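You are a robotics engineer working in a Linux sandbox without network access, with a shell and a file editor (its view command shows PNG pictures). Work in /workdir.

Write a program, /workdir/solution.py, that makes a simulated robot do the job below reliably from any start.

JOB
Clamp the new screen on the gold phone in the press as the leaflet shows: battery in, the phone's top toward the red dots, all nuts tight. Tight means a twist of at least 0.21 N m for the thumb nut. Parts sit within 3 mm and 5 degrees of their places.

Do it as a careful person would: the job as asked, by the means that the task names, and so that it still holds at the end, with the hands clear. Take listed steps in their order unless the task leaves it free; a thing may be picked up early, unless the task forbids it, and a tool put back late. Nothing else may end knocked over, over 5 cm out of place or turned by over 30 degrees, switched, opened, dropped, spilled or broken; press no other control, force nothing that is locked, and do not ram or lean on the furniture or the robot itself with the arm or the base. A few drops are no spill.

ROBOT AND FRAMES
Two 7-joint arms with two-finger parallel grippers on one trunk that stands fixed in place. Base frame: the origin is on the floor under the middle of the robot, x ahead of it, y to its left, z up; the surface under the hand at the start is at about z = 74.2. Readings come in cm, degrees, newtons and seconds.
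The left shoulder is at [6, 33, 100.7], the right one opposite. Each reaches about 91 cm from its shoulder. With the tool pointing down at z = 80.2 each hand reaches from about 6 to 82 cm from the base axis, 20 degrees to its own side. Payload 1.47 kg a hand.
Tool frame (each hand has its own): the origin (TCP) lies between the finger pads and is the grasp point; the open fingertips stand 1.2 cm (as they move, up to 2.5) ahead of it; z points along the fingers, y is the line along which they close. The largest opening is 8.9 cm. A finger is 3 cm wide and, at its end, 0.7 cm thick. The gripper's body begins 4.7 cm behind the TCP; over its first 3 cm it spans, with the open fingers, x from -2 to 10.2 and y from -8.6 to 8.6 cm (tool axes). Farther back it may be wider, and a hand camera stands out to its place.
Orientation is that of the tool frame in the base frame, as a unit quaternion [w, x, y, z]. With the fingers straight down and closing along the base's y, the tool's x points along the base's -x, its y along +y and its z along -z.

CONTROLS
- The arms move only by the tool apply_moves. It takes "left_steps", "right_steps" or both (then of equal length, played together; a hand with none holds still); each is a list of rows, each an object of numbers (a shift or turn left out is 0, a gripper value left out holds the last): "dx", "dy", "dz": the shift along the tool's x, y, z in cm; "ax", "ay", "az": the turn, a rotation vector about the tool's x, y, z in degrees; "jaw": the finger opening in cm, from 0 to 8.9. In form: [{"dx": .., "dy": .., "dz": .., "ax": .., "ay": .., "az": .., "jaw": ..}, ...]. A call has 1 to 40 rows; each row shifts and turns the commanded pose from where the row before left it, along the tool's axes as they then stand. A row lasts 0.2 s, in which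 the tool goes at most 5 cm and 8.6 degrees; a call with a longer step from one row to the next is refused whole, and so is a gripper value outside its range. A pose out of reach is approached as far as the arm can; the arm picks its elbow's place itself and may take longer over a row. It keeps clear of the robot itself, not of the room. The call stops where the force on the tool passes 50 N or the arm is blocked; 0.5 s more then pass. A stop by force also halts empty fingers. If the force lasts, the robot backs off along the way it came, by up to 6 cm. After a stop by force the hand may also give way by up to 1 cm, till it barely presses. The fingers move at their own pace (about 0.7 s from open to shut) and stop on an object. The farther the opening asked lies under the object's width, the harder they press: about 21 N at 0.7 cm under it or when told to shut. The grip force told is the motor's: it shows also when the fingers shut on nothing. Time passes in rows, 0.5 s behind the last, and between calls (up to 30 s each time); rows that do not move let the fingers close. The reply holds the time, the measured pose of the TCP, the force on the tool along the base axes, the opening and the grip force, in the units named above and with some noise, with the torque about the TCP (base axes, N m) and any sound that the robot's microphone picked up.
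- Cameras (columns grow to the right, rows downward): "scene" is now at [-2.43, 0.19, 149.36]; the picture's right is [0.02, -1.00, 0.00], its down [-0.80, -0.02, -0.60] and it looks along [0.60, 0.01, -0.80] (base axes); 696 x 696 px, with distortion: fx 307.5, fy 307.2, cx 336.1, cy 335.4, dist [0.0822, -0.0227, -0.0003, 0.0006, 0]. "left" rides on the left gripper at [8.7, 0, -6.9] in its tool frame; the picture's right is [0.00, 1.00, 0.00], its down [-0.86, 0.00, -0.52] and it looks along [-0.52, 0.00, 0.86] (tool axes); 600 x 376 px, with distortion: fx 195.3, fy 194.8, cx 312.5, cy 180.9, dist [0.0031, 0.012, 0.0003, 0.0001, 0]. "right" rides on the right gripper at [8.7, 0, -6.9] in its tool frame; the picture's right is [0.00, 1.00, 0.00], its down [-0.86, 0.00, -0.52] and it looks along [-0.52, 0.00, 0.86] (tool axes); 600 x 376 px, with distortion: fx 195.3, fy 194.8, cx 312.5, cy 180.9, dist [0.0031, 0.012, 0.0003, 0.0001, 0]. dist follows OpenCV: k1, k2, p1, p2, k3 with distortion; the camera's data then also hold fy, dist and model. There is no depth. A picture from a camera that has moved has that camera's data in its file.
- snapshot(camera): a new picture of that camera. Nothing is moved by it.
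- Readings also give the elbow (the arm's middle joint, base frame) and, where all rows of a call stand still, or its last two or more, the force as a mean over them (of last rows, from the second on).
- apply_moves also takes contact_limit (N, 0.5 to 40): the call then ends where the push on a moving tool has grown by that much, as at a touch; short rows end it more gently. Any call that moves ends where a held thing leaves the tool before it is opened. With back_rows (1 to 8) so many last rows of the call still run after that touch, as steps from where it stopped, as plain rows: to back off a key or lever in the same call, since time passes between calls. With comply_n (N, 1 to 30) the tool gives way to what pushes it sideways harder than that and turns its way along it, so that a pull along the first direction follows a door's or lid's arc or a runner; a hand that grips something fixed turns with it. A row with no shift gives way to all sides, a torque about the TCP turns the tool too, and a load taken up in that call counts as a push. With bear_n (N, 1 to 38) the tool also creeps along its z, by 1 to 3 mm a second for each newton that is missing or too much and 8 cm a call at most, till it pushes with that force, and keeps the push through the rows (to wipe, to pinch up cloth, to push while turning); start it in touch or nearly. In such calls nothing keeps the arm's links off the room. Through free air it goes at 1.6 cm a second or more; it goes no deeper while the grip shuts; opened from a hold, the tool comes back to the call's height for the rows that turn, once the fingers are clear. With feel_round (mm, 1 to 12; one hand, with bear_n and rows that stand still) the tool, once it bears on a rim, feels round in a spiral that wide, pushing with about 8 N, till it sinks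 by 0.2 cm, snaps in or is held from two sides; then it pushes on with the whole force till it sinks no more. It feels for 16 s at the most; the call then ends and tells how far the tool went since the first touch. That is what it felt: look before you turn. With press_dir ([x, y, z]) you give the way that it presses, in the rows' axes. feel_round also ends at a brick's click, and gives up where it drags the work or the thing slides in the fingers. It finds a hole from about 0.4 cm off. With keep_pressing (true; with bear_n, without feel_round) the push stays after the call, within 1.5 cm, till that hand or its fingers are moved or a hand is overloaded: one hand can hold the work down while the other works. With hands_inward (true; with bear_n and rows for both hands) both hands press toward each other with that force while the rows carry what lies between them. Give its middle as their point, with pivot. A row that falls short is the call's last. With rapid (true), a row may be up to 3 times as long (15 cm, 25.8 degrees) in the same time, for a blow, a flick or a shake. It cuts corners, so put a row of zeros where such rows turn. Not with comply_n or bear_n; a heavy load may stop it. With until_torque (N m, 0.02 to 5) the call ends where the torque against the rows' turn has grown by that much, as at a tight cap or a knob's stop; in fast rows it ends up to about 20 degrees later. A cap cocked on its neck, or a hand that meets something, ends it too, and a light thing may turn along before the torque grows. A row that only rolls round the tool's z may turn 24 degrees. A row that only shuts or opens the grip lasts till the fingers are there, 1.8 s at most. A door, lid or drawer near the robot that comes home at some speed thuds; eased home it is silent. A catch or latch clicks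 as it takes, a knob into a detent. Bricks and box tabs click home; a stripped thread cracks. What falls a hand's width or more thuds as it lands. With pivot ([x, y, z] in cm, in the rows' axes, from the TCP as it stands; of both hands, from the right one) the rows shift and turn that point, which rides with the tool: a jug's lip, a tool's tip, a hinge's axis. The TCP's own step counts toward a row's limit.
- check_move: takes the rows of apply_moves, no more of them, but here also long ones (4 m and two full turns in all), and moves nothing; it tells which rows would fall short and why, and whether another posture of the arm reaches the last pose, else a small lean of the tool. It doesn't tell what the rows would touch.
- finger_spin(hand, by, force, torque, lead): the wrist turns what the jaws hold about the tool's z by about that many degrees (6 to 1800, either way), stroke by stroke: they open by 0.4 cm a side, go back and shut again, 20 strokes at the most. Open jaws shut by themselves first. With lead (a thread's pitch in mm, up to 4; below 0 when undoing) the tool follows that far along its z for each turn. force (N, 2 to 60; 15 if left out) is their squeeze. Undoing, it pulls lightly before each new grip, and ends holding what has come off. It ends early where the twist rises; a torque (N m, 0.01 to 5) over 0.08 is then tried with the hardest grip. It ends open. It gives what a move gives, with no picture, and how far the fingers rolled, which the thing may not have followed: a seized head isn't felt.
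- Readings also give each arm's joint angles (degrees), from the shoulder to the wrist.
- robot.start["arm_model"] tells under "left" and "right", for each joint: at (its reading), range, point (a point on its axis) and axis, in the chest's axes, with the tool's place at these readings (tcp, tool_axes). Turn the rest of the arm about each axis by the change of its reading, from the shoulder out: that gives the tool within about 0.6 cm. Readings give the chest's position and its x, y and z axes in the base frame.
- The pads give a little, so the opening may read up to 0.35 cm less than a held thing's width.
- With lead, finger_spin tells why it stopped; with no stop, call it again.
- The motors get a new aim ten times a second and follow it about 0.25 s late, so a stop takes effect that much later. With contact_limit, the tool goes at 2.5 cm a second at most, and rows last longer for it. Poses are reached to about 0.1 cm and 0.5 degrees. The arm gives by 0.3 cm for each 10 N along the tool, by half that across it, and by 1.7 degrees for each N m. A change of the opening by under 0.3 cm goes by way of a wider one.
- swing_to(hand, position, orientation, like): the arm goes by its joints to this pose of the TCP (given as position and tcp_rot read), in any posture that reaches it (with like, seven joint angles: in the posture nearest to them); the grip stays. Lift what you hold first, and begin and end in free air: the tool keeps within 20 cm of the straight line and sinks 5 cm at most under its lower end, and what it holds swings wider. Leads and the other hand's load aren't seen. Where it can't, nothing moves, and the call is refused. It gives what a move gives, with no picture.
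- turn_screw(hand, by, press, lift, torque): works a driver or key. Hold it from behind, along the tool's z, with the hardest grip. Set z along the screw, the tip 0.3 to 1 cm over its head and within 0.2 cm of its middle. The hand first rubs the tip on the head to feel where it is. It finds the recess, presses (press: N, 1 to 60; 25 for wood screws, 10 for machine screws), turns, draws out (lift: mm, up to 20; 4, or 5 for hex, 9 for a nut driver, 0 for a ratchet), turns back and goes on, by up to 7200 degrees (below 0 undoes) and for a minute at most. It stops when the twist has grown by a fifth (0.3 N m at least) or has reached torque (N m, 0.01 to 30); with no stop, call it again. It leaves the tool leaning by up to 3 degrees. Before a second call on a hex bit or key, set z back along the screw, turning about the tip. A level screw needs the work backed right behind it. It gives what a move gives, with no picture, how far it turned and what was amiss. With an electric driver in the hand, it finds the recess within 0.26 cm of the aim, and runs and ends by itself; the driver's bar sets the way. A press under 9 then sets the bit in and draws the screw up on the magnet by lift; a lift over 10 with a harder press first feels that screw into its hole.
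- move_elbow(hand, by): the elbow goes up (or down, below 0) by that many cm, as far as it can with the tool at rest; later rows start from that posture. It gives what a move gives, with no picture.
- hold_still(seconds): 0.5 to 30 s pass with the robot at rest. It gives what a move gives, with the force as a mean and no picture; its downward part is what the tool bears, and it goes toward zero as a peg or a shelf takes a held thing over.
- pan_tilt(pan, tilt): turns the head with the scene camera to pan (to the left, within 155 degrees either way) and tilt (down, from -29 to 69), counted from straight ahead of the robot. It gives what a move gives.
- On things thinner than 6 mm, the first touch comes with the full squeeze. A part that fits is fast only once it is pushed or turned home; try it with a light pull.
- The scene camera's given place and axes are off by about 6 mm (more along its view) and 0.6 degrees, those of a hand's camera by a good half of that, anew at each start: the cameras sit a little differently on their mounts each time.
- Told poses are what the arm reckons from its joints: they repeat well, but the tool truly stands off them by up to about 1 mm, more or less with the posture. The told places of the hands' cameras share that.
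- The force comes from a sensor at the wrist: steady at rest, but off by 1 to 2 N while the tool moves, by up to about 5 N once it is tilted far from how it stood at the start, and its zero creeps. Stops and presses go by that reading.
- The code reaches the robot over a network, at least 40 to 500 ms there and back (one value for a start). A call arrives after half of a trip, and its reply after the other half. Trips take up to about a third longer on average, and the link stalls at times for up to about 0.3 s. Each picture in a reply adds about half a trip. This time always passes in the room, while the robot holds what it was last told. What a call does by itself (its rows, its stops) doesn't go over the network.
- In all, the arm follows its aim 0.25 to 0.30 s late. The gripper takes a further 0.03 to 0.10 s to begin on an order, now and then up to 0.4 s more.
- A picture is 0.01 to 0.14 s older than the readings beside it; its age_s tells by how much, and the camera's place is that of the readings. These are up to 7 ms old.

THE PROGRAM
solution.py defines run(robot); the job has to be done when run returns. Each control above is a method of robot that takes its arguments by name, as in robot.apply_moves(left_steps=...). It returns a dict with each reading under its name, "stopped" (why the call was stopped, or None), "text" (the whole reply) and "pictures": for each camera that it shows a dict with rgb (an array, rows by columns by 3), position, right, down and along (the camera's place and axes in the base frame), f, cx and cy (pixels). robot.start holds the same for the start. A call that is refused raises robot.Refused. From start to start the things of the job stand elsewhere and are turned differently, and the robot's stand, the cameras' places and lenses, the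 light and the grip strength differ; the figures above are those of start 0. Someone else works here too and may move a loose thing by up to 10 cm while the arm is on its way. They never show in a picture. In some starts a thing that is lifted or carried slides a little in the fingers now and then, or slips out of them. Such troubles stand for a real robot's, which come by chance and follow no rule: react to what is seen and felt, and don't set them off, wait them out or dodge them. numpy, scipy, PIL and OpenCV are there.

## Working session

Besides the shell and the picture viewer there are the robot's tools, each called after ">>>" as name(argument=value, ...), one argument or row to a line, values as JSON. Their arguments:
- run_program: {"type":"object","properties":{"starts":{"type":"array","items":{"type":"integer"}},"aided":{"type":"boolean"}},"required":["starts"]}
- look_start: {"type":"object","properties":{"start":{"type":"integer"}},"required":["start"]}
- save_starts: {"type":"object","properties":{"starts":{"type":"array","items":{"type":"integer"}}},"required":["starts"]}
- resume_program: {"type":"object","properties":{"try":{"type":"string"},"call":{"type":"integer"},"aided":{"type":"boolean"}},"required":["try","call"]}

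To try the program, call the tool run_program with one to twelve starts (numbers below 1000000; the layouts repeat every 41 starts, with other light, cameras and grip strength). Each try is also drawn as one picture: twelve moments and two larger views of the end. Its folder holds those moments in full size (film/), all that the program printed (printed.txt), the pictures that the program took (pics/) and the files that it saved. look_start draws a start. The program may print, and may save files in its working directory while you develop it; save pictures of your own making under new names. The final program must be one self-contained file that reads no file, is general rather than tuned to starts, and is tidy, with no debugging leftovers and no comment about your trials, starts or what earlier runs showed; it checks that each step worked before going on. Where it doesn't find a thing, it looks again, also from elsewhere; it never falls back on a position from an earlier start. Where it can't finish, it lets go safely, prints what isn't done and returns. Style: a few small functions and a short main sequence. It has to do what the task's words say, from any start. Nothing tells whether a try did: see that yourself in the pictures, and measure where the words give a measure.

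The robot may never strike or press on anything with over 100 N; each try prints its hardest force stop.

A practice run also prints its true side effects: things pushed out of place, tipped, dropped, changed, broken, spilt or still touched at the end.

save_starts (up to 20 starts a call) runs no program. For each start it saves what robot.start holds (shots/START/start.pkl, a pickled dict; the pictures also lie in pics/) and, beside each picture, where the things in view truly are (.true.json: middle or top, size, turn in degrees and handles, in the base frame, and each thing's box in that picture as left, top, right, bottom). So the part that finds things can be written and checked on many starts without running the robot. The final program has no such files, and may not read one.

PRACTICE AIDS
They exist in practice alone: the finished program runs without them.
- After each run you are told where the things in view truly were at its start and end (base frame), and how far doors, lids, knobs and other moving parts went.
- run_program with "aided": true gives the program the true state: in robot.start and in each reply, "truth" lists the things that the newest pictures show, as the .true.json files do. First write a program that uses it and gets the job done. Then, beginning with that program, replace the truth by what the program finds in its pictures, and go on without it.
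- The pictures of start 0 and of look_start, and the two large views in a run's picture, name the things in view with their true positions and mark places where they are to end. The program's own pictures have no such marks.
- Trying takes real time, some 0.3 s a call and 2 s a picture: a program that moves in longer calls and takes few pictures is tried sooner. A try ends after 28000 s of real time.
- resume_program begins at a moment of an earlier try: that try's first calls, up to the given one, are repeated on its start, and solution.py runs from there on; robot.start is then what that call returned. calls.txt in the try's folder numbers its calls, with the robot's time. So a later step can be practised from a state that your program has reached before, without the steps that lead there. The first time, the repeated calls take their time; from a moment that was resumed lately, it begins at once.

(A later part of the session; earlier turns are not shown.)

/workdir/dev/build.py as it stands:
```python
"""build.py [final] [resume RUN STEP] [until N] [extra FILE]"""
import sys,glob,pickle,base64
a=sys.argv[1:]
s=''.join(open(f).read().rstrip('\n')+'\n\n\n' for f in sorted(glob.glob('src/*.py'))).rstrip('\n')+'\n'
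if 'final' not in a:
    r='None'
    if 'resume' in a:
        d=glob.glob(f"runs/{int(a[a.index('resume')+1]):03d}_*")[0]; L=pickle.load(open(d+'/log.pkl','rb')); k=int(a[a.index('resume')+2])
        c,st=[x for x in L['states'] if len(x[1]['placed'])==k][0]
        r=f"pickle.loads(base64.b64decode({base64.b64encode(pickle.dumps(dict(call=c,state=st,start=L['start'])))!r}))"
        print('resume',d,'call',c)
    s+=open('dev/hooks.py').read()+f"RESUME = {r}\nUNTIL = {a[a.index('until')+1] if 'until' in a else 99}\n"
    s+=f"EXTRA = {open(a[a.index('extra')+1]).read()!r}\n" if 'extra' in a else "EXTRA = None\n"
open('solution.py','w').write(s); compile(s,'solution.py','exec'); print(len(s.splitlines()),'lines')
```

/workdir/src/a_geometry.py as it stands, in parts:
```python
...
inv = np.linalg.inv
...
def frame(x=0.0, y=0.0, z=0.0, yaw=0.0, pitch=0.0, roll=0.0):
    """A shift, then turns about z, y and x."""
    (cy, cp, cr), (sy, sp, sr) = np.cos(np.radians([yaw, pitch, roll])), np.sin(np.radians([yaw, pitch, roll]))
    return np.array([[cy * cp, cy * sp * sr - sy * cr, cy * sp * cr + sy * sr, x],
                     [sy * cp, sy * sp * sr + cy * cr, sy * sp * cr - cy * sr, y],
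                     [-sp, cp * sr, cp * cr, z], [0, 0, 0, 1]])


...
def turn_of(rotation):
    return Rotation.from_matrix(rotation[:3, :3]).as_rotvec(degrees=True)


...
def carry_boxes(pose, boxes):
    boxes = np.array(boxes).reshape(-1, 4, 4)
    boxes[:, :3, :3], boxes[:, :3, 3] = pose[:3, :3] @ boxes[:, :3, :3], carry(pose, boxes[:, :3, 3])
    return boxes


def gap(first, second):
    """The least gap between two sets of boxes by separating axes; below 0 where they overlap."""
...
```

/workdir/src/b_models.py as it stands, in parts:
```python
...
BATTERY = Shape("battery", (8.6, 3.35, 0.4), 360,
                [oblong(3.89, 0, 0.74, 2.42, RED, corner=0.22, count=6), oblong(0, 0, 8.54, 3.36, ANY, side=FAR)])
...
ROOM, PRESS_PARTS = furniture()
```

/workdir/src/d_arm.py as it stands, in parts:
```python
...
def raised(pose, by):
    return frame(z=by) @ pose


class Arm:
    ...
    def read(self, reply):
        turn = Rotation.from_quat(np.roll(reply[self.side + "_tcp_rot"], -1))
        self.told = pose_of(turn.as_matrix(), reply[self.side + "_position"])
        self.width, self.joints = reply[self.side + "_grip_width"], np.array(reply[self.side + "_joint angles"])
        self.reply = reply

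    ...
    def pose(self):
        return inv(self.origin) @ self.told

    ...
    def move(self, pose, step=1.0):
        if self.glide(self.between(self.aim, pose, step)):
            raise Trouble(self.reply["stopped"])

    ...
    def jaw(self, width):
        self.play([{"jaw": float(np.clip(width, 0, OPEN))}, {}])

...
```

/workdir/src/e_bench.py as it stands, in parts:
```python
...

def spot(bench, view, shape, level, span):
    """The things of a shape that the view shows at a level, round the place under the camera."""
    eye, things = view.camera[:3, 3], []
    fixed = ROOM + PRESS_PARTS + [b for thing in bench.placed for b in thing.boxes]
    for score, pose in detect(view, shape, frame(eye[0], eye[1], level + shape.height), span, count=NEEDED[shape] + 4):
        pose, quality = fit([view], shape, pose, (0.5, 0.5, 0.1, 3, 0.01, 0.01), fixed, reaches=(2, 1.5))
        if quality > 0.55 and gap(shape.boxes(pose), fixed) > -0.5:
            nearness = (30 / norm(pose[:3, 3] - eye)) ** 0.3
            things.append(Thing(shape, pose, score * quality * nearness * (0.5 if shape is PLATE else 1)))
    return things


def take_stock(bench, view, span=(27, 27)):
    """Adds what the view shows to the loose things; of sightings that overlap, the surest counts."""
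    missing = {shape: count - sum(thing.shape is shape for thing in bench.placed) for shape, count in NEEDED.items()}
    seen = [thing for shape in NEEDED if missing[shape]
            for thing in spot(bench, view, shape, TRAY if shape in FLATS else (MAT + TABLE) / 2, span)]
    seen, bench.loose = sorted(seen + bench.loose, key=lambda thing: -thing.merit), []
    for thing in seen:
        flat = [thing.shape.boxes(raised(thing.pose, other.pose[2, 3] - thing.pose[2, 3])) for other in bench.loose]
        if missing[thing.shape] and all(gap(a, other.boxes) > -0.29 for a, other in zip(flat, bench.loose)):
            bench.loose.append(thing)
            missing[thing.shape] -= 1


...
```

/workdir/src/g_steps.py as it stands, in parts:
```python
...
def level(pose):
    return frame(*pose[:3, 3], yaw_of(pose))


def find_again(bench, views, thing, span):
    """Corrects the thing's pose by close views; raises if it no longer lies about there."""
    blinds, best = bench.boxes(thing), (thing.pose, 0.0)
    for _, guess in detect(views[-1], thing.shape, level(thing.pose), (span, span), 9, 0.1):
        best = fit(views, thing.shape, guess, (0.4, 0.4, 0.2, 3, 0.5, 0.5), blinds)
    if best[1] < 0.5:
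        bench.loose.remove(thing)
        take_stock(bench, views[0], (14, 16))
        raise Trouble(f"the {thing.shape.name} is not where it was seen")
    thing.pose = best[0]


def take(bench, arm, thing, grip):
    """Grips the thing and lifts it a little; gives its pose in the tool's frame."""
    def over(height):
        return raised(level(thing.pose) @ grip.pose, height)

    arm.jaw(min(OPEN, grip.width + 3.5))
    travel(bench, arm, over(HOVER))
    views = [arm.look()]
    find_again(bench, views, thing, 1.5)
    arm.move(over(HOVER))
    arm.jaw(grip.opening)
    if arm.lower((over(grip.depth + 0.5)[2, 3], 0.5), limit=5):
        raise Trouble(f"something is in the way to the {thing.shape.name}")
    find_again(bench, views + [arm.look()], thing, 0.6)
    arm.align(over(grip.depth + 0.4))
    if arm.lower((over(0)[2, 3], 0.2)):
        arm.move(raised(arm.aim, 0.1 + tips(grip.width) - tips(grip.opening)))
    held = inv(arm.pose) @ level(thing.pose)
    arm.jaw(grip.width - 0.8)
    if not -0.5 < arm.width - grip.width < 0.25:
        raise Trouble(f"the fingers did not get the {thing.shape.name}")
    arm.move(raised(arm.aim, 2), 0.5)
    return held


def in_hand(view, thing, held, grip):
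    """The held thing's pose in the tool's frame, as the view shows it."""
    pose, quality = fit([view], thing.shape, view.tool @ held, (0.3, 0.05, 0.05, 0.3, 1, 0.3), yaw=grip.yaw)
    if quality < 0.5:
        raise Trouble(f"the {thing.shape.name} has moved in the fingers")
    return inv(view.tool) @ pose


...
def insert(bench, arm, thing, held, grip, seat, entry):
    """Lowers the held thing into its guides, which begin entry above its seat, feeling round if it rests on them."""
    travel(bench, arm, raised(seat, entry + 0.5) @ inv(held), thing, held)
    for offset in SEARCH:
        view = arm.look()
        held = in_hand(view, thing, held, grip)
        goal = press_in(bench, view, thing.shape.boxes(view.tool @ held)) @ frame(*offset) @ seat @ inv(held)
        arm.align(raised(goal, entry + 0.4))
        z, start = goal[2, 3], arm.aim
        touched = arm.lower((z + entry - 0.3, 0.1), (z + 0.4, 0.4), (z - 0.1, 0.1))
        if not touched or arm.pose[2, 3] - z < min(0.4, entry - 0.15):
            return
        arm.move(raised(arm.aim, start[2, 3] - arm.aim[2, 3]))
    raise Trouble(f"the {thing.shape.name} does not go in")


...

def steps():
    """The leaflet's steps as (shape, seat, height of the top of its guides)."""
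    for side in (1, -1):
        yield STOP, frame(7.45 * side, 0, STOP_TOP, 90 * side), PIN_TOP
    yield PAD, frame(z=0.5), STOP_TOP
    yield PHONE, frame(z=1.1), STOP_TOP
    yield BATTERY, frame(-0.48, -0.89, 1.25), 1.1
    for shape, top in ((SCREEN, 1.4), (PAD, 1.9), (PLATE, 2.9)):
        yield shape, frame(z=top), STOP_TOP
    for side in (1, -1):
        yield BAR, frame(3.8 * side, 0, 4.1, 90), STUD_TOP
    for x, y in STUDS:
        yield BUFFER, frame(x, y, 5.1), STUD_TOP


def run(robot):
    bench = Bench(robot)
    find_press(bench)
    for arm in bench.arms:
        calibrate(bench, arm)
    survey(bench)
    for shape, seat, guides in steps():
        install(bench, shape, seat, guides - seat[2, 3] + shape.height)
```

```bash
cd /workdir && grep -v press_in runs/011_start0/printed.txt | head -32 | cut -c1-150; python dev/r.py 11 calls 144 156 | cut -c1-130
```

```text
== step 4 battery call 136 t 253/253 real 0
  plan battery [-6.12 33.28  0.49  2.39] left yaw 0 tilt 0 open 4.95 -> [-0.48 -0.89  1.25  0.  ] True
    fit find_again [139] battery q0.96 [-6.1  33.27  0.48  2.28] d[ 0.12  0.09 -0.02] [ 0.1 -0.5 -0.1]
    fit find_again [139, 143] battery q0.96 [-6.09 33.28  0.48  2.27] d[0.11 0.11 0.  ] [ 0.1 -0.2 -0. ]
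  took 3.4 [-0.04  0.01  2.23]
    fit in_hand [149] battery q0.94 [-0.46 -0.84  2.04 -0.47] d[-0.01  0.11 -0.01] [ 0.1 -0.  -0.3]
    #153 t280 l insert/lower [-0.34 -1.    3.62  0.25  0.36] w3.4 g20.6 F[-0.1, -0.9, -0.1] T[0.08, 0.0, 0.0] STOP row 7 (left hand): touch
    fit in_hand [155] battery q0.85 [-0.41 -0.95  1.96 -0.13] d[-0.   -0.05  0.09] [ 0.   1.3 -0.2]
    #159 t286 l insert/lower [-0.38 -1.04  3.63  0.26  1.15] w3.4 g20.7 F[-0.2, -0.8, 0.4] T[0.08, -0.03, -0.01] STOP row 8 (left hand): touch
    fit in_hand [161] battery q0.89 [-0.41 -1.08  1.79 -0.1 ] d[ 0.04 -0.01  0.02] [-0.1 -0.3  0. ]
    #164 t293 l insert/lower [-0.33 -0.9   3.63  0.25  0.58] w3.4 g21.0 F[0.1, -0.6, 0.3] T[0.07, 0.03, 0.01] STOP row 8 (left hand): touch
    fit in_hand [166] battery q0.91 [-0.35 -0.88  1.99 -0.19] d[-0.   -0.02  0.02] [ 0.   0.2 -0.1]
    #168 t298 l insert/lower [-0.52 -0.9   3.65  0.26  1.04] w3.4 g20.2 F[0.0, -0.6, 0.2] T[0.07, 0.0, 0.01] STOP row 8 (left hand): touch
    fit in_hand [170] battery q0.90 [-0.54 -0.81  1.93 -0.13] d[-0.02  0.07 -0.  ] [-0.  -0.   0.1]
    #172 t302 l insert/lower [-0.4  -0.89  3.64  0.26  1.04] w3.4 g20.0 F[0.1, -0.6, 0.5] T[0.07, 0.02, 0.0] STOP row 6 (left hand): touch
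    fit in_hand [174] battery q0.83 [-0.41 -0.86  1.9  -0.14] d[ 0.01 -0.04  0.07] [ 0.   1.1 -0. ]
    #176 t306 l insert/lower [-0.5  -1.01  3.65  0.26  1.84] w3.4 g20.8 F[-0.1, -0.6, -0.1] T[0.05, -0.05, 0.0] STOP row 6 (left hand): touch
    fit in_hand [178] battery q0.74 [-0.48 -0.93  1.92 -0.09] d[ 0.01 -0.07  0.  ] [-0.1  0.5  0. ]
    #181 t311 l insert/lower [-0.39 -0.79  3.65  0.26  2.29] w3.4 g20.9 F[0.2, -0.8, 0.4] T[0.09, 0.0, 0.02] STOP row 7 (left hand): touch
    fit in_hand [183] battery q0.85 [-0.36 -0.76  1.89  0.12] d[ 0.01  0.02 -0.  ] [-0.  -0.9  0.2]
    #185 t315 l insert/lower [-0.56 -1.    3.66  0.26  1.84] w3.4 g20.3 F[0.1, -0.6, 0.8] T[0.09, 0.01, -0.02] STOP row 6 (left hand): touch
    fit in_hand [187] battery q0.78 [-0.52 -0.98  1.91  0.27] d[-0.02  0.01  0.01] [-0.   0.8  0.1]
    #190 t320 l insert/lower [-0.35 -1.03  3.66  0.14  2.29] w3.4 g20.5 F[0.4, -1.0, 0.4] T[0.13, 0.05, -0.02] STOP row 6 (left hand): touch
    fit in_hand [192] battery q0.76 [-0.31 -0.97  1.88  0.3 ] d[ 0.03 -0.    0.01] [-0.  -0.5  0. ]
    #194 t325 l insert/lower [-0.58 -0.78  3.65  0.26  1.84] w3.4 g20.6 F[0.5, -0.6, -0.2] T[0.06, 0.03, 0.01] STOP row 6 (left hand): touch
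  !! insert: the battery does not go in
Trying again: the battery does not go in
    stock battery [ 7.64  1.34  0.46 84.  ] 0.43
    stock clamp bar [ -6.95 -13.86  -0.14   2.63] 0.95
    stock clamp bar [  4.79 -18.66  -0.08 -83.37] 0.95
    stock press plate [ 9.94 33.96  0.9   2.44] 0.38
    stock rubber buffer [-18.48  -1.21  -0.34  -0.  ] 0.88
#144 t265 l take/align/move [-6.1  33.33  3.37  2.09  0.32] w4.88 g0.1 F[-0.1, -0.5, -0.1] T[0.08, -0.02, 0.02]
#145 t267 l take/lower [-6.05 33.31  2.71  2.09  0.32] w4.88 g0.0 F[0.0, -0.5, -0.1] T[0.07, 0.0, 0.0]
#146 t269 l take/jaw [-6.17 33.31  2.73  2.09  0.26] w3.4 g20.1 F[0.1, -0.5, -0.1] T[0.08, 0.02, 0.0]
#147 t270 l take/move [-6.13 33.27  4.7   2.09  0.32] w3.4 g20.4 F[-0.1, -0.7, -0.4] T[0.1, -0.02, 0.0]
#148 t275 l insert/travel [-0.39 -0.93  4.28 -0.32  0.41] w3.4 g20.7 F[0.2, -0.5, -0.1] T[0.06, 0.02, 0.0]
#150 t276 l insert/align/move [-0.42 -0.89  4.1   0.25  0.36] w3.4 g20.7 F[0.2, -0.4, -0.6] T[0.05, 0.02, 0.01]
#151 t277 l insert/align/move [-0.45 -0.99  4.11  0.25  0.36] w3.4 g20.6 F[0.1, -0.7, -0.6] T[0.09, 0.01, 0.01]
#152 t278 l insert/align/move [-0.34 -0.97  4.08  0.25  0.36] w3.4 g20.6 F[-0.1, -0.4, -0.5] T[0.06, -0.01, 0.0]
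#153 t280 l insert/lower [-0.34 -1.    3.62  0.25  0.36] w3.4 g20.6 F[-0.1, -0.9, -0.1] T[0.08, 0.0, 0.0] STOP row 7 (left hand): 
#154 t281 l insert/move [-0.34 -0.99  4.11  0.25  0.36] w3.4 g20.9 F[-0.3, -0.8, -0.3] T[0.12, -0.04, 0.01]
#156 t282 l insert/align/move [-0.45 -0.89  4.03  0.25  0.7 ] w3.4 g20.8 F[-0.1, -0.6, -0.2] T[0.09, -0.02, 0.01]
```

```bash
cd /workdir && python - <<'E'
s=open('src/g_steps.py').read()
s=s.replace('''(0.4, 0.4, 0.2, 3, 0.5, 0.5), blinds)''','''(0.4, 0.4, 0.2, 3, 1.5, 1.5), blinds)''')
s=s.replace('''    held = inv(arm.pose) @ level(thing.pose)
    arm.jaw(grip.width - 0.8)
''','''    arm.jaw(grip.width - 0.8)
    off = inv(arm.pose) @ (thing.pose if thing.shape.period else level(thing.pose)) @ grip.pose
''')
s=s.replace('''    arm.move(raised(arm.aim, 2), 0.5)
    return held
''','''    arm.move(raised(arm.aim, 2), 0.5)
    return frame(off[0, 3], 0, off[2, 3], pitch=turn_of(off)[1]) @ inv(grip.pose)
''')
s=s.replace("(0.3, 0.05, 0.05, 0.3, 1, 0.3), yaw=grip.yaw)","(0.3, 0.01, 0.04, 0.05, 0.7, 0.05), yaw=grip.yaw)")
s=s.replace("if not touched or arm.pose[2, 3] - z < min(0.4, entry - 0.15):","if not touched or arm.pose[2, 3] - z < (0.7 if thing.shape is BATTERY else min(0.4, entry - 0.15)):")
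s=s.replace("def steps():","def steps(bench):").replace("in steps():","in steps(bench):")
s=s.replace("yield BATTERY, frame(-0.48, -0.89, 1.25), 1.1","yield BATTERY, level(bench.placed[3].pose) @ frame(-0.48, -0.87, -0.1), 1.2")
open('src/g_steps.py','w').write(s)
s=open('src/e_bench.py').read()
s=s.replace('''        if quality > 0.55 and gap(shape.boxes(pose), fixed) > -0.5:''','''        if quality > 0.55 and gap(column(shape, pose), fixed) > -0.7:''')
s=s.replace('''    fixed = ROOM + PRESS_PARTS + [b''','''    fixed = ROOM + PRESS_PARTS[:2] + [b''')
s=s.replace('''def spot(bench''','''def column(shape, pose):
    """A thing's boxes drawn up into the air over it."""
    boxes = carry_boxes(frame(z=1.5), shape.boxes(pose))
    boxes[:, 3, 2] += 1.5
    return boxes


def spot(bench''')
s=s.replace('''        flat = [thing.shape.boxes(raised(thing.pose, other.pose[2, 3] - thing.pose[2, 3])) for other in bench.loose]
        if missing[thing.shape] and all(gap(a, other.boxes) > -0.29 for a, other in zip(flat, bench.loose)):
''','''        if missing[thing.shape] and all(gap(column(thing.shape, thing.pose), column(other.shape, other.pose)) > -0.7
                                        for other in bench.loose):
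''')
open('src/e_bench.py','w').write(s)
E
python dev/build.py resume 10 4
```

```text
resume runs/010_start0 call 136
1038 lines
```

>>> resume_program(
  try="010_start0",
  call=136,
)

```text
start 0: the program crashed; ended at 766 s after 358 calls; force stops 0; side effects: none; picture: runs/012_start0/film.png
truly, at the start (base frame, cm): end stop middle [44.5, -17.6, 75.3], turned 128.0 degrees; end stop middle [61.4, -27.8, 75.3], turned 56.0 degrees; silicone pad middle [52.6, 19.8, 75.7], turned -88.0 degrees; silicone pad middle [68.6, 20.5, 75.7], turned -88.0 degrees; open phone middle [52.3, 28.8, 75.8], turned -88.0 degrees; flat battery pack middle [51.9, 37.8, 75.7], turned -88.0 degrees; new screen middle [68.2, 29.5, 75.6], turned -88.0 degrees; press plate middle [67.9, 38.4, 76.0], turned -88.0 degrees; clamp bar middle [51.1, -9.4, 74.8], turned -177.0 degrees; clamp bar middle [62.8, -14.1, 74.8], turned -83.0 degrees; rubber buffer middle [42.5, -26.8, 74.5], turned -136.0 degrees; rubber buffer middle [39.5, 3.3, 74.5], turned -31.0 degrees; rubber buffer middle [49.2, -3.0, 74.7], turned 153.0 degrees; rubber buffer middle [54.6, -23.3, 74.7], turned 118.0 degrees; thumb nut middle [81.6, -24.0, 74.7], turned 103.0 degrees; thumb nut middle [74.4, 4.6, 74.9], turned 148.0 degrees
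truly, at the end (base frame, cm): end stop middle [64.9, 4.6, 76.5], turned -90.0 degrees; end stop middle [51.1, 4.6, 76.5], turned 90.0 degrees; silicone pad middle [58.0, 4.5, 75.6], turned -90.0 degrees; silicone pad middle [58.1, 4.5, 77.1], turned -90.0 degrees; open phone middle [58.1, 4.5, 76.2], turned -90.0 degrees; new screen middle [58.0, 4.5, 76.7], turned -90.0 degrees; press plate middle [58.1, 4.6, 77.8], turned -90.0 degrees; clamp bar middle [61.8, 4.6, 78.9], turned -90.0 degrees; clamp bar middle [54.1, 4.6, 78.9], turned -90.0 degrees; rubber buffer middle [55.5, -0.2, 76.3], turned 92.0 degrees; rubber buffer middle [61.8, 9.3, 80.0], turned -36.0 degrees; rubber buffer middle [59.7, 15.4, 75.1], turned 115.0 degrees; rubber buffer middle [57.4, -0.9, 75.9], turned -144.0 degrees; thumb nut middle [74.4, 4.6, 74.9], turned 148.0 degrees; thumb nut middle [39.8, 8.2, 74.7], turned 170.0 degrees; thumb nut middle [68.6, -14.4, 74.9], turned 36.0 degrees
4] [-0.1  0.1  0. ]
    fit press_in [467] press q0.45 [ 0.01  0.   -0.05  0.  ] d[ 0.01  0.   -0.05] [ 0. -0.  0.]
    #471 t738 r insert/lower [-3.69 -4.9   8.19 15.26  0.94] w1.76 g20.6 F[-0.5, -0.2, 0.1] T[0.01, -0.04, 0.01] STOP row 9 (right hand): touch
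    fit in_hand [473] rubber buffer q0.84 [ -3.88  -4.91   7.48 -29.74] d[ 0.02 -0.    0.02] [-0.  0.  0.]
    fit press_in [473] press q0.41 [ 0.01 -0.02 -0.04 -0.05] d[ 0.01 -0.02 -0.04] [-0.   0.  -0.1]
    #477 t745 r insert/lower [-3.5  -4.7   8.2  15.26  0.94] w1.76 g21.3 F[-0.3, -0.1, 0.3] T[0.01, -0.03, 0.01] STOP row 9 (right hand): touch
    fit in_hand [479] rubber buffer q0.92 [ -3.7   -4.76   7.41 -29.74] d[-0.01 -0.    0.03] [-0.  0. -0.]
    fit press_in [479] press q0.43 [ 0.01 -0.02 -0.04  0.02] d[ 0.01 -0.02 -0.04] [ 0. -0.  0.]
    #482 t751 r insert/lower [-3.71 -4.93  8.19 15.26  0.94] w1.76 g21.4 F[-0.3, -0.3, 0.1] T[0.01, 0.0, 0.01] STOP row 10 (right hand): touch
    fit in_hand [484] rubber buffer q0.84 [ -3.87  -4.96   7.43 -29.74] d[-0.02  0.01  0.02] [-0.1  0.1 -0. ]
    fit press_in [484] press q0.40 [ 0.   -0.01 -0.02 -0.01] d[ 0.   -0.01 -0.02] [-0.  0. -0.]
    #486 t756 r insert/lower [-3.68 -4.96  8.19 15.15  1.62] w1.76 g21.2 F[-0.4, 0.0, -0.2] T[0.0, -0.04, 0.01] STOP row 10 (right hand): touch
    fit in_hand [488] rubber buffer q0.96 [ -3.71  -4.91   7.55 -29.85] d[0.08 0.07 0.02] [ 0.1 -0.1 -0. ]
    fit press_in [488] press q0.45 [ 0.   -0.03 -0.05  0.04] d[ 0.   -0.03 -0.05] [-0.  0.  0.]
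    #490 t761 r insert/lower [-3.81 -4.68  8.17 15.15  1.06] w1.76 g21.1 F[-0.4, -0.1, 0.3] T[0.0, -0.03, 0.01] STOP row 9 (right hand): touch
  !! insert: the rubber buffer does not go in
Trying again: the rubber buffer does not go in
end call 494 real 678
Traceback (most recent call last):
  File "solution.py", line 1031, in run
    _run(robot)
    ~~~~^^^^^^^
  File "solution.py", line 940, in run
    install(bench, shape, seat, guides - seat[2, 3] + shape.height)
    ~~~~~~~^^^^^^^^^^^^^^^^^^^^^^^^^^^^^^^^^^^^^^^^^^^^^^^^^^^^^^^^
  File "solution.py", line 1009, in install
    return _install(bench, shape, *a)
  File "solution.py", line 915, in install
    raise Trouble(f"the {shape.name} is not in place")
<run_path>.Trouble: the rubber buffer is not in place
```

```bash
cd /workdir && grep -v "press_in\|stock\|find_again" runs/012_start0/printed.txt | head -75 | cut -c1-135
```

```text
== step 4 battery call 136 t 253/253 real 0
  plan battery [-6.12 33.28  0.49  2.39] left yaw 0 tilt 0 open 4.95 -> [-0.36 -0.87  1.04  0.  ] True
  took 3.4 [-0.    0.    2.24]
    fit in_hand [149] battery q0.76 [-0.34 -0.87  2.1  -0.16] d[ 0.03  0.03 -0.  ] [0.  0.1 0. ]
    #150 t278 l insert/lower [-0.3  -0.84  3.64 -0.2   0.47] w3.4 g21.1 F[-0.2, -0.2, 0.5] T[0.05, -0.02, 0.01] STOP row 11 (left hand)
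  inserted [-0.3  -0.84  3.64 -0.2   0.47]
    fit check_seat [155] battery q0.74 [-0.28 -0.93  1.25  1.36] d[ 0.07 -0.08  0.23] [-0.6  0.7  1.4]
== step 5 screen call 155 t 284/253 real 35
  plan screen [10.24 24.93  0.4   2.33] left yaw 0 tilt 0 open 7.4399999999999995 -> [0.  0.  1.4 0. ] True
  took 5.8 [0.07 0.   1.67]
    fit in_hand [167] screen q0.92 [-0.02 -0.    3.09  0.23] d[-0.01  0.    0.01] [-0. -0. -0.]
    #168 t309 l insert/lower [-0.07 -0.02  3.16  0.25  0.23] w5.8 g20.7 F[0.5, -1.0, -0.6] T[0.11, 0.0, -0.01] STOP row 16 (left hand):
  inserted [-0.07 -0.02  3.16  0.25  0.23]
    fit check_seat [173] screen q0.99 [-0.    0.03  1.47  0.15] d[-0.03  0.03  0.06] [-0.   0.1  0.2]
== step 6 silicone pad call 173 t 314/253 real 66
  plan silicone pad [10.62 15.89  0.57  2.38] left yaw 0 tilt 0 open 7.4399999999999995 -> [0.  0.  1.9 0. ] True
  took 5.8 [-0.04  0.    1.76]
    fit in_hand [185] silicone pad q0.82 [-0.08 -0.02  3.3  -0.19] d[-0.01  0.02 -0.01] [0.  0.2 0. ]
  inserted [ 0.15 -0.03  3.69 -0.32  0.16]
    fit check_seat [192] silicone pad q1.00 [ 0.09 -0.01  1.94 -0.11] d[ 0.09 -0.    0.07] [-0.1  0.2 -0.1]
== step 7 press plate call 192 t 342/253 real 99
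  plan press plate [ 9.92 33.94  0.93  2.38] left yaw 0 tilt 0 open 7.4399999999999995 -> [0.  0.  2.9 0. ] True
  took 5.8 [0.01 0.   1.36]
    fit in_hand [205] press plate q0.86 [-0.05  0.06  3.82 -0.19] d[-0.04  0.02 -0.03] [0.  0.1 0. ]
  inserted [ 0.05  0.04  4.25 -0.2   0.8 ]
    fit check_seat [213] press plate q0.95 [ 0.11  0.1   2.87 -0.09] d[ 0.09  0.08 -0.04] [-0.5  0.5 -0. ]
== step 8 clamp bar call 213 t 374/253 real 144
  plan clamp bar [ -6.94 -13.89  -0.15   2.59] right yaw 0 tilt 0 open 3.6 -> [ 3.8  0.   4.1 90. ] True
  took 2.0 [0.01 0.   1.57]
    fit in_hand [226] clamp bar q0.83 [ 3.75  0.05  7.85 90.11] d[0.05 0.03 0.02] [0.  0.5 0. ]
  inserted [ 3.9  -0.19  5.58 90.07  1.13]
    fit check_seat [233] clamp bar q1.00 [ 3.8  -0.03  4.01 90.13] d[ 0.01 -0.   -0.09] [0.1 0.6 0.2]
== step 9 clamp bar call 233 t 380/412 real 192
  plan clamp bar [  4.8  -18.67  -0.07 -83.28] right yaw 180 tilt 0 open 3.6 -> [ -3.8   0.    4.1 -90. ] True
  took 2.0 [0.04 0.   1.56]
    fit in_hand [245] clamp bar q0.86 [ -3.79  -0.06   7.73 -90.06] d[ 0.03 -0.04 -0.02] [-0.  0.  0.]
  inserted [-3.81  0.03  5.64 89.91  0.26]
    fit check_seat [254] clamp bar q1.00 [ -3.86   0.04   4.04 -89.93] d[-0.04 -0.07 -0.1 ] [ 0.  -0.6  0.1]
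== step 10 rubber buffer call 254 t 380/446 real 237
  plan rubber buffer [-8.74 -7.64 -0.34 -0.  ] right yaw 60 tilt 0 open 3.52 -> [  3.8   4.8   5.1 -45. ] True
  took 1.88 [0.03 0.   1.74]
    fit in_hand [268] rubber buffer q0.00 [  3.83   4.83   7.61 -44.96] d[-0.  0.  0.] [-0. -0. -0.]
  !! insert: the rubber buffer has moved in the fingers
Trying again: the rubber buffer has moved in the fingers
  plan rubber buffer [-18.48  -1.26  -0.35   0.02] left yaw 345 tilt 0 open 3.52 -> [3.8 4.8 5.1 0. ] True
  took 1.8 [0.02 0.   1.76]
    fit in_hand [287] rubber buffer q0.90 [ 3.62  4.83  7.61 -0.04] d[-0.13  0.05  0.02] [0.1 0.3 0. ]
    #291 t504 l insert/lower [  3.89   4.79   8.68 -14.79   0.36] w1.8 g17.6 F[-0.3, 0.2, 0.5] T[-0.01, 0.03, 0.0] STOP row 9 (left han
    fit in_hand [293] rubber buffer q0.88 [3.79 4.86 7.4  0.21] d[0.04 0.01 0.02] [0.  0.2 0. ]
    #294 t507 l insert/lower [  3.87   4.78   8.64 -14.79   0.36] w1.8 g16.9 F[0.0, -0.1, -0.1] T[0.01, 0.0, 0.01] STOP row 9 (left han
    fit in_hand [296] rubber buffer q0.98 [3.86 4.85 7.52 0.21] d[ 0.05 -0.01  0.02] [0.1 0.5 0. ]
    #298 t512 l insert/lower [  3.87   4.75   8.67 -14.8    0.83] w1.8 g17.1 F[-0.1, -0.2, -0.1] T[0.04, 0.03, 0.0] STOP row 9 (left ha
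    fit in_hand [300] rubber buffer q0.94 [3.91 4.81 7.48 0.21] d[0.04 0.   0.01] [0.1 0.3 0. ]
    #302 t518 l insert/lower [  3.71   4.75   6.74 -14.79   1.39] w1.8 g17.2 F[0.2, -0.2, 0.1] T[0.02, 0.03, 0.01] STOP row 16 (left ha
  inserted [  3.71   4.75   6.74 -14.79   1.39]
    fit check_seat [307] rubber buffer q1.00 [ 3.75  4.8   5.   -0.03] d[-0.06 -0.02 -0.1 ] [-0.2  0.4 -0. ]
== step 11 rubber buffer call 307 t 524/477 real 334
  plan rubber buffer [ -3.28 -27.74  -0.35  -0.  ] right yaw 0 tilt 0 open 3.52 -> [-3.8 -4.8  5.1 15. ] True
  took 1.8 [0.03 0.   1.8 ]
    fit in_hand [320] rubber buffer q0.86 [-3.98 -4.78  7.57 15.26] d[-0.14  0.01  0.01] [ 0.  -0.5  0. ]
    #322 t552 r insert/lower [-3.7  -4.74  8.63 15.26  0.16] w1.8 g17.3 F[-0.2, -0.3, -0.1] T[0.03, -0.05, 0.0] STOP row 10 (right hand
    fit in_hand [324] rubber buffer q0.88 [-3.85 -4.82  7.46 15.26] d[0.01 0.   0.  ] [ 0.   0.2 -0. ]
    #327 t558 r insert/lower [-3.7  -4.79  8.6  15.26  0.16] w1.8 g17.9 F[-0.2, -0.2, 0.0] T[0.02, 0.0, 0.0] STOP row 10 (right hand): 
    fit in_hand [329] rubber buffer q0.84 [-3.8  -4.8   7.52 15.26] d[ 0.02 -0.01  0.  ] [-0.   0.1  0. ]
    #331 t562 r insert/lower [-3.61 -4.78  8.63 15.26  0.16] w1.76 g17.6 F[0.0, -0.2, 0.1] T[0.04, -0.02, -0.01] STOP row 10 (right han
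    fit in_hand [333] rubber buffer q0.92 [-3.7  -4.76  7.47 15.26] d[ 0.03 -0.    0.  ] [-0.   0.1 -0. ]
    #337 t569 r insert/lower [-3.9  -4.78  8.49 15.26  0.23] w1.76 g16.8 F[-0.5, -0.4, -0.7] T[0.0, 0.0, 0.0] STOP row 10 (right hand):
    fit in_hand [339] rubber buffer q0.90 [-3.96 -4.8   7.62 15.26] d[-0.02 -0.    0.  ] [-0. -0. -0.]
    #343 t576 r insert/lower [-3.7  -4.69  8.62 15.26  0.23] w1.76 g17.8 F[-0.1, -0.4, 0.2] T[0.04, 0.02, -0.01] STOP row 9 (right hand
    fit in_hand [345] rubber buffer q0.88 [-3.82 -4.71  7.38 15.26] d[-0.03  0.01  0.  ] [ 0.   0.1 -0. ]
    #347 t581 r insert/lower [-3.69 -4.9   8.6  15.26  0.16] w1.76 g17.3 F[0.2, -0.3, -0.2] T[0.05, 0.03, 0.0] STOP row 10 (right hand)
    fit in_hand [349] rubber buffer q0.80 [-3.78 -4.92  7.49 15.26] d[ 0.03  0.01 -0.01] [ 0.   0.1 -0. ]
    #353 t588 r insert/lower [-3.62 -4.68  8.6  15.26  0.46] w1.76 g17.5 F[-0.2, -0.4, -0.3] T[0.07, -0.03, 0.0] STOP row 9 (right hand
    fit in_hand [355] rubber buffer q0.84 [-3.69 -4.71  7.4  15.26] d[ 0.02  0.   -0.  ] [ 0.  0. -0.]
    #357 t592 r insert/lower [-3.84 -4.87  8.54 15.26  0.36] w1.76 g17.6 F[-0.5, 0.0, -0.4] T[-0.01, -0.03, 0.0] STOP row 10 (right han
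```

```bash
cd /workdir && ls && ls src dev && wc -l src/*.py && cat src/a_geometry.py src/b_models.py
```

```text
a.png
b.png
dev
ov.png
ov2.png
pics
runs
shots
solution.py
src
start0
dev:
build.py
cal0.pkl
crop.py
hooks.py
k1.py
lib0.py
lib1.py
m1.py
m2.pkl
m2.py
m3.py
m4.py
m5.py
m6.py
m7.py
m8.py
r.py
refine.py
sheet.py
t1.py
t2.py
t3.py
v0.py

src:
a_geometry.py
b_models.py
c_vision.py
d_arm.py
e_bench.py
f_plan.py
g_steps.py
  103 src/a_geometry.py
  120 src/b_models.py
  131 src/c_vision.py
  168 src/d_arm.py
  167 src/e_bench.py
   90 src/f_plan.py
  160 src/g_steps.py
  939 total
"""Clamp a new screen on the gold phone in the screen press, step by step as the leaflet shows.

Lengths are in cm and angles in degrees. A pose is a 4 x 4 matrix. A part's frame lies in the middle of its top face,
x along its length. The press's frame lies in the middle of its plate's top, x toward the red dots.
"""
import functools
import itertools

import cv2
import numpy as np
from scipy.optimize import least_squares
from scipy.spatial.transform import Rotation

inv = np.linalg.inv
norm = np.linalg.norm


# ---------------------------------------------------------------- poses and boxes

def frame(x=0.0, y=0.0, z=0.0, yaw=0.0, pitch=0.0, roll=0.0):
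    """A shift, then turns about z, y and x."""
    (cy, cp, cr), (sy, sp, sr) = np.cos(np.radians([yaw, pitch, roll])), np.sin(np.radians([yaw, pitch, roll]))
    return np.array([[cy * cp, cy * sp * sr - sy * cr, cy * sp * cr + sy * sr, x],
                     [sy * cp, sy * sp * sr + cy * cr, sy * sp * cr - cy * sr, y],
                     [-sp, cp * sr, cp * cr, z], [0, 0, 0, 1]])


def pose_of(rotation, position):
    pose = np.eye(4)
    pose[:3, :3], pose[:3, 3] = Rotation.from_matrix(rotation).as_matrix(), position
    return pose


def carry(pose, points):
    return np.asarray(points) @ pose[:3, :3].T + pose[:3, 3]


def turn_of(rotation):
    return Rotation.from_matrix(rotation[:3, :3]).as_rotvec(degrees=True)


def rotation_by(turn):
    return Rotation.from_rotvec(turn, degrees=True).as_matrix()


def wrap(angle, period=360):
    return (angle + period / 2) % period - period / 2


def yaw_of(pose):
    return np.degrees(np.arctan2(pose[1, 0], pose[0, 0]))


def lean_of(pose):
    return np.degrees(np.arccos(min(1.0, abs(pose[2, 2]))))


def apart(a, b):
    """The level distance between two poses."""
    return norm(a[:2, 3] - b[:2, 3])


def box(x, y, z, pose=np.eye(4)):
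    """A box with these spans in a frame: its pose, with its half sizes in the spare row."""
    spans = np.array([x, y, z], float)
    result = pose @ frame(*spans.mean(1))
    result[3, :3] = abs(spans[:, 1] - spans[:, 0]) / 2
    return result


def carry_boxes(pose, boxes):
    boxes = np.array(boxes).reshape(-1, 4, 4)
    boxes[:, :3, :3], boxes[:, :3, 3] = pose[:3, :3] @ boxes[:, :3, :3], carry(pose, boxes[:, :3, 3])
    return boxes


def gap(first, second):
    """The least gap between two sets of boxes by separating axes; below 0 where they overlap."""
    first, second = np.asarray(first), np.asarray(second)
    near = norm(first[:, None, :3, 3] - second[None, :, :3, 3], axis=2) \
        - norm(first[:, 3, :3], axis=1)[:, None] - norm(second[:, 3, :3], axis=1) < 3
    if not near.any():
        return 3.0
    a, b = first[np.nonzero(near)[0]], second[np.nonzero(near)[1]]
    u, v = a[:, :3, :3].transpose(0, 2, 1), b[:, :3, :3].transpose(0, 2, 1)
    axes = np.concatenate([u, v, np.cross(u[:, :, None], v[:, None]).reshape(-1, 9, 3)], axis=1)
    length = norm(axes, axis=2)
    spans = sum((abs(axes @ c[:, :3, :3]) * c[:, None, 3, :3]).sum(2) for c in (a, b))
    gaps = (abs((axes * (a - b)[:, None, :3, 3]).sum(2)) - spans) / np.maximum(length, 1e-3)
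    return min(3.0, np.where(length > 1e-3, gaps, -99).max(1).min())


def screened(points, eye, boxes):
    """Which points have a box between them and the eye."""
    boxes = np.asarray(boxes).reshape(-1, 4, 4)
    start = (points[None] - boxes[:, None, :3, 3]) @ boxes[:, :3, :3]
    way = (eye - points)[None] @ boxes[:, :3, :3] + 1e-9
    half = boxes[:, None, 3, :3]
    one, other = (-half - start) / way, (half - start) / way
    enter, leave = np.minimum(one, other).max(2), np.maximum(one, other).min(2)
    return ((enter < leave) & (leave > 0.02) & (enter < 1)).any(0)


# ---------------------------------------------------------------- what the things look like

# Colour mixes that fall across an edge from its inside to its outside; ANY stands for any change of colour.
MIXES = np.array([[1, -1, 0], [0.5, 0.5, -1], [-1, 0, 1], [1, -1, 0], [0.33, 0.34, 0.33], [0, 0, 0]])
RED, YELLOW, BLUE, NOT_GREEN, LIGHT, ANY = range(6)
FULL_CONTRAST = np.array([0.3, 0.25, 0.25, 0.1, 0.1, 0.06])
# Where an edge shows: always; on the sides away from the camera; on the sides toward it.
ALWAYS, FAR, NEAR = range(3)


def edge(points, normals, z, mix, sign=1, side=ALWAYS):
    """Rows of x, y, z, outward normal x and y, colour mix, sign of its fall, and side."""
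    return np.column_stack(np.broadcast_arrays(*points.T, z, *normals.T, mix, sign, side)).astype(float)


def circle(x, y, radius, mix, sign=1, z=0.0, side=ALWAYS, count=16):
    angles = np.arange(count) * 2 * np.pi / count
    normals = np.column_stack([np.cos(angles), np.sin(angles)])
    return edge([x, y] + radius * normals, normals, z, mix, sign, side)


def line(start, end, mix, sign=1, z=0.0, side=ALWAYS, count=8):
    """A straight edge with its inside on the left."""
    way = np.subtract(end, start)
    points = start + np.linspace(0, 1, count)[:, None] * way
    return edge(points, np.tile([way[1], -way[0]], (count, 1)) / norm(way), z, mix, sign, side)


def oblong(x, y, length, width, mix, sign=1, z=0.0, side=ALWAYS, corner=0.3, count=10):
    a, b = length / 2, width / 2
    c, d = a - corner, b - corner
    sides = [((a, -d), (a, d)), ((c, b), (-c, b)), ((-a, d), (-a, -d)), ((-c, -b), (c, -b))]
    return np.vstack([line(np.add(p, (x, y)), np.add(q, (x, y)), mix, sign, z, side, count) for p, q in sides])


def outline(length, width, height, mix, sign=1, corner=0.7):
    """The silhouette of a slab: its top edges on the far sides and its bottom edges on the near ones."""
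    return np.vstack([oblong(0, 0, length, width, mix, sign, 0, FAR, corner),
                      oblong(0, 0, length, width, mix, sign, -height, NEAR, corner)])


def pit(x, y, length, width, depth):
    """The three dark sides of the phone's bright bay: at its floor on the far sides, at its brim on the near ones."""
    edges = np.vstack([oblong(x, y, length, width, LIGHT, 1, z, side, 0.5) for z, side in ((-depth, FAR), (0, NEAR))])
    return edges[edges[:, 4] > -0.5]


def ring(radius, bore, height):
    """The edges of a yellow ring: its silhouette and its hole."""
    return [np.vstack([circle(0, 0, radius, YELLOW, 1, z, side, 32) for z, side in ((0, FAR), (-height, NEAR))]),
            circle(0, 0, bore, YELLOW, -1, count=24)]


class Shape:
    """A kind of thing: its size, the turn after which it looks the same (0: round), and its groups of edges."""

    def __init__(self, name, size, period, marks, details=()):
        self.name, self.size, self.period, self.marks = name, size, period, marks
        self.edges = np.vstack([*marks, *details])
        self.height = size[2]

    def boxes(self, pose):
        a, b, z = self.size[0] / 2, self.size[1] / 2, (-self.height, 0)
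        if self is STOP:
            return [box((-a, a), (-b, b), z, pose)] + [box((s * 2.97, s * a), (b, 2.45), z, pose) for s in (1, -1)]
        if self.period == 0:
            return [box((-a, a), (-0.58 * a, 0.58 * a), z, pose @ frame(yaw=yaw)) for yaw in (0, 60, 120)]
        return [box((-a, a), (-b, b), z, pose)]


LONG, WIDE = 12.38, 5.78
STUDS = [(3.8, 4.8), (-3.8, -4.8), (3.8, -4.8), (-3.8, 4.8)]
PINS = [(7.5, 2.0), (7.5, -2.0), (-7.5, 2.0), (-7.5, -2.0)]
TABLE, MAT, TRAY, PIN_TOP, STOP_TOP, STUD_TOP = -1.4, -1.2, 0.07, 1.1, 2.3, 6.1

PRESS = Shape("press", (18.54, 12.96, 1.2), 360,
              [circle(7.6, 5.2, 0.8, RED, count=20), circle(7.6, -5.2, 0.8, RED, count=20),
               oblong(0, 0, 18.54, 12.96, NOT_GREEN, side=FAR, corner=0.9, count=20)],
              [circle(x, y, 0.75, LIGHT, z=2.85, count=20) for x, y in STUDS]
              + [circle(x, y, 0.325, LIGHT, z=6.12, side=FAR, count=14) for x, y in STUDS]
              + [circle(x, y, 0.28, LIGHT, z=1.01, count=10) for x, y in PINS]
              + [circle(0, y, 0.46, LIGHT, z=-0.53, count=12) for y in (7.7, -7.7)])
STOP = Shape("end stop", (7.4, 2.4, 2.3), 360,
             [circle(2, -0.05, 0.345, LIGHT, -1, count=12), circle(-2, -0.05, 0.345, LIGHT, -1, count=12),
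              np.vstack([line((-3.4, -1.2), (3.4, -1.2), LIGHT), line((2.6, 1.2), (-2.6, 1.2), LIGHT),
                         line((3.7, -0.9), (3.7, 2.1), LIGHT, count=5), line((-3.7, 2.1), (-3.7, -0.9), LIGHT, count=5)]),
              np.vstack([line((2.975, 2.2), (2.975, 1.5), LIGHT, count=3), line((-2.975, 1.5), (-2.975, 2.2), LIGHT, count=3),
                         line((3.45, 2.45), (3.2, 2.45), LIGHT, count=2), line((-3.2, 2.45), (-3.45, 2.45), LIGHT, count=2)])])
PAD = Shape("silicone pad", (LONG, WIDE, 0.5), 180, [outline(LONG, WIDE, 0.5, RED)])
PHONE = Shape("phone", (LONG, WIDE, 0.6), 360, [circle(5.09, -1.68, 0.4, RED), pit(-0.48, -0.89, 8.78, 3.6, 0.42)],
              [line((5.81, -2.0), (5.81, 2.0), YELLOW, -1, -0.2), line((5.0, 2.44), (-5.0, 2.44), YELLOW, -1)])
BATTERY = Shape("battery", (8.6, 3.35, 0.4), 360,
                [oblong(3.89, 0, 0.74, 2.42, RED, corner=0.22, count=6), oblong(0, 0, 8.54, 3.36, ANY, side=FAR)])
SCREEN = Shape("screen", (LONG, WIDE, 0.3), 360,
               [oblong(5.37, -1.79, 1.11, 1.05, RED, corner=0.25, count=4), oblong(0, 0, 9.02, 5.08, LIGHT, -1),
                oblong(0, 0, LONG, WIDE, LIGHT, side=FAR, corner=1.0)])
PLATE = Shape("press plate", (LONG, WIDE, 1.0), 180, [oblong(0, 0, LONG, WIDE, ANY, corner=0.7)],
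              [oblong(0, 0, LONG, WIDE, ANY, z=-1.0, side=NEAR, corner=0.7)])
BAR = Shape("clamp bar", (12.2, 2.0, 1.2), 180,
            [circle(4.8, 0, 0.48, BLUE, -1), circle(-4.8, 0, 0.48, BLUE, -1), oblong(0, 0, 12.2, 2.0, BLUE, corner=0.4)])
BUFFER = Shape("rubber buffer", (1.92, 1.92, 1.0), 0, ring(0.96, 0.46, 1.0))
NUT = Shape("thumb nut", (2.76, 2.76, 1.5), 0, ring(1.385, 0.41, 1.5))
FLATS = (PAD, PHONE, BATTERY, SCREEN, PLATE)
NEEDED = {STOP: 2, PAD: 2, PHONE: 1, BATTERY: 1, SCREEN: 1, PLATE: 1, BAR: 2, BUFFER: 4, NUT: 4}


def furniture():
    """What stands round the press and must not be touched, then the press's own parts."""
    leaflets = [box((0, 10), span, (0, 30.3), frame(20.4, 0, TABLE, pitch=28.8)) for span in ((-22.5, 19.6), (-100, -54))]
    rack = [box((-11, 10.5), (-53.5, -44), (TABLE, 2.2)), box((-8.5, 8.5), (-52, -45.2), (TABLE, 14.2))]
    dock = [box((-12, 16), (-110, -56), (TABLE, 3))]
    walls = [box((41, 60), (-110, 70), (TABLE, 80)), box((-70, 60), (55, 70), (TABLE, 80))]
    plate = [box((-9.27, 9.27), (-6.48, 6.48), (MAT, -0.3)), box((-1, 1), (-8.7, 8.7), (MAT, -0.5))]
    posts = [box((-r, r), (-r, r), (0, top), frame(x, y))
             for places, r, top in ((STUDS, 0.72, 2.8), (STUDS, 0.38, STUD_TOP), (PINS, 0.3, PIN_TOP)) for x, y in places]
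    return leaflets + rack + dock + walls, plate + posts


ROOM, PRESS_PARTS = furniture()
```

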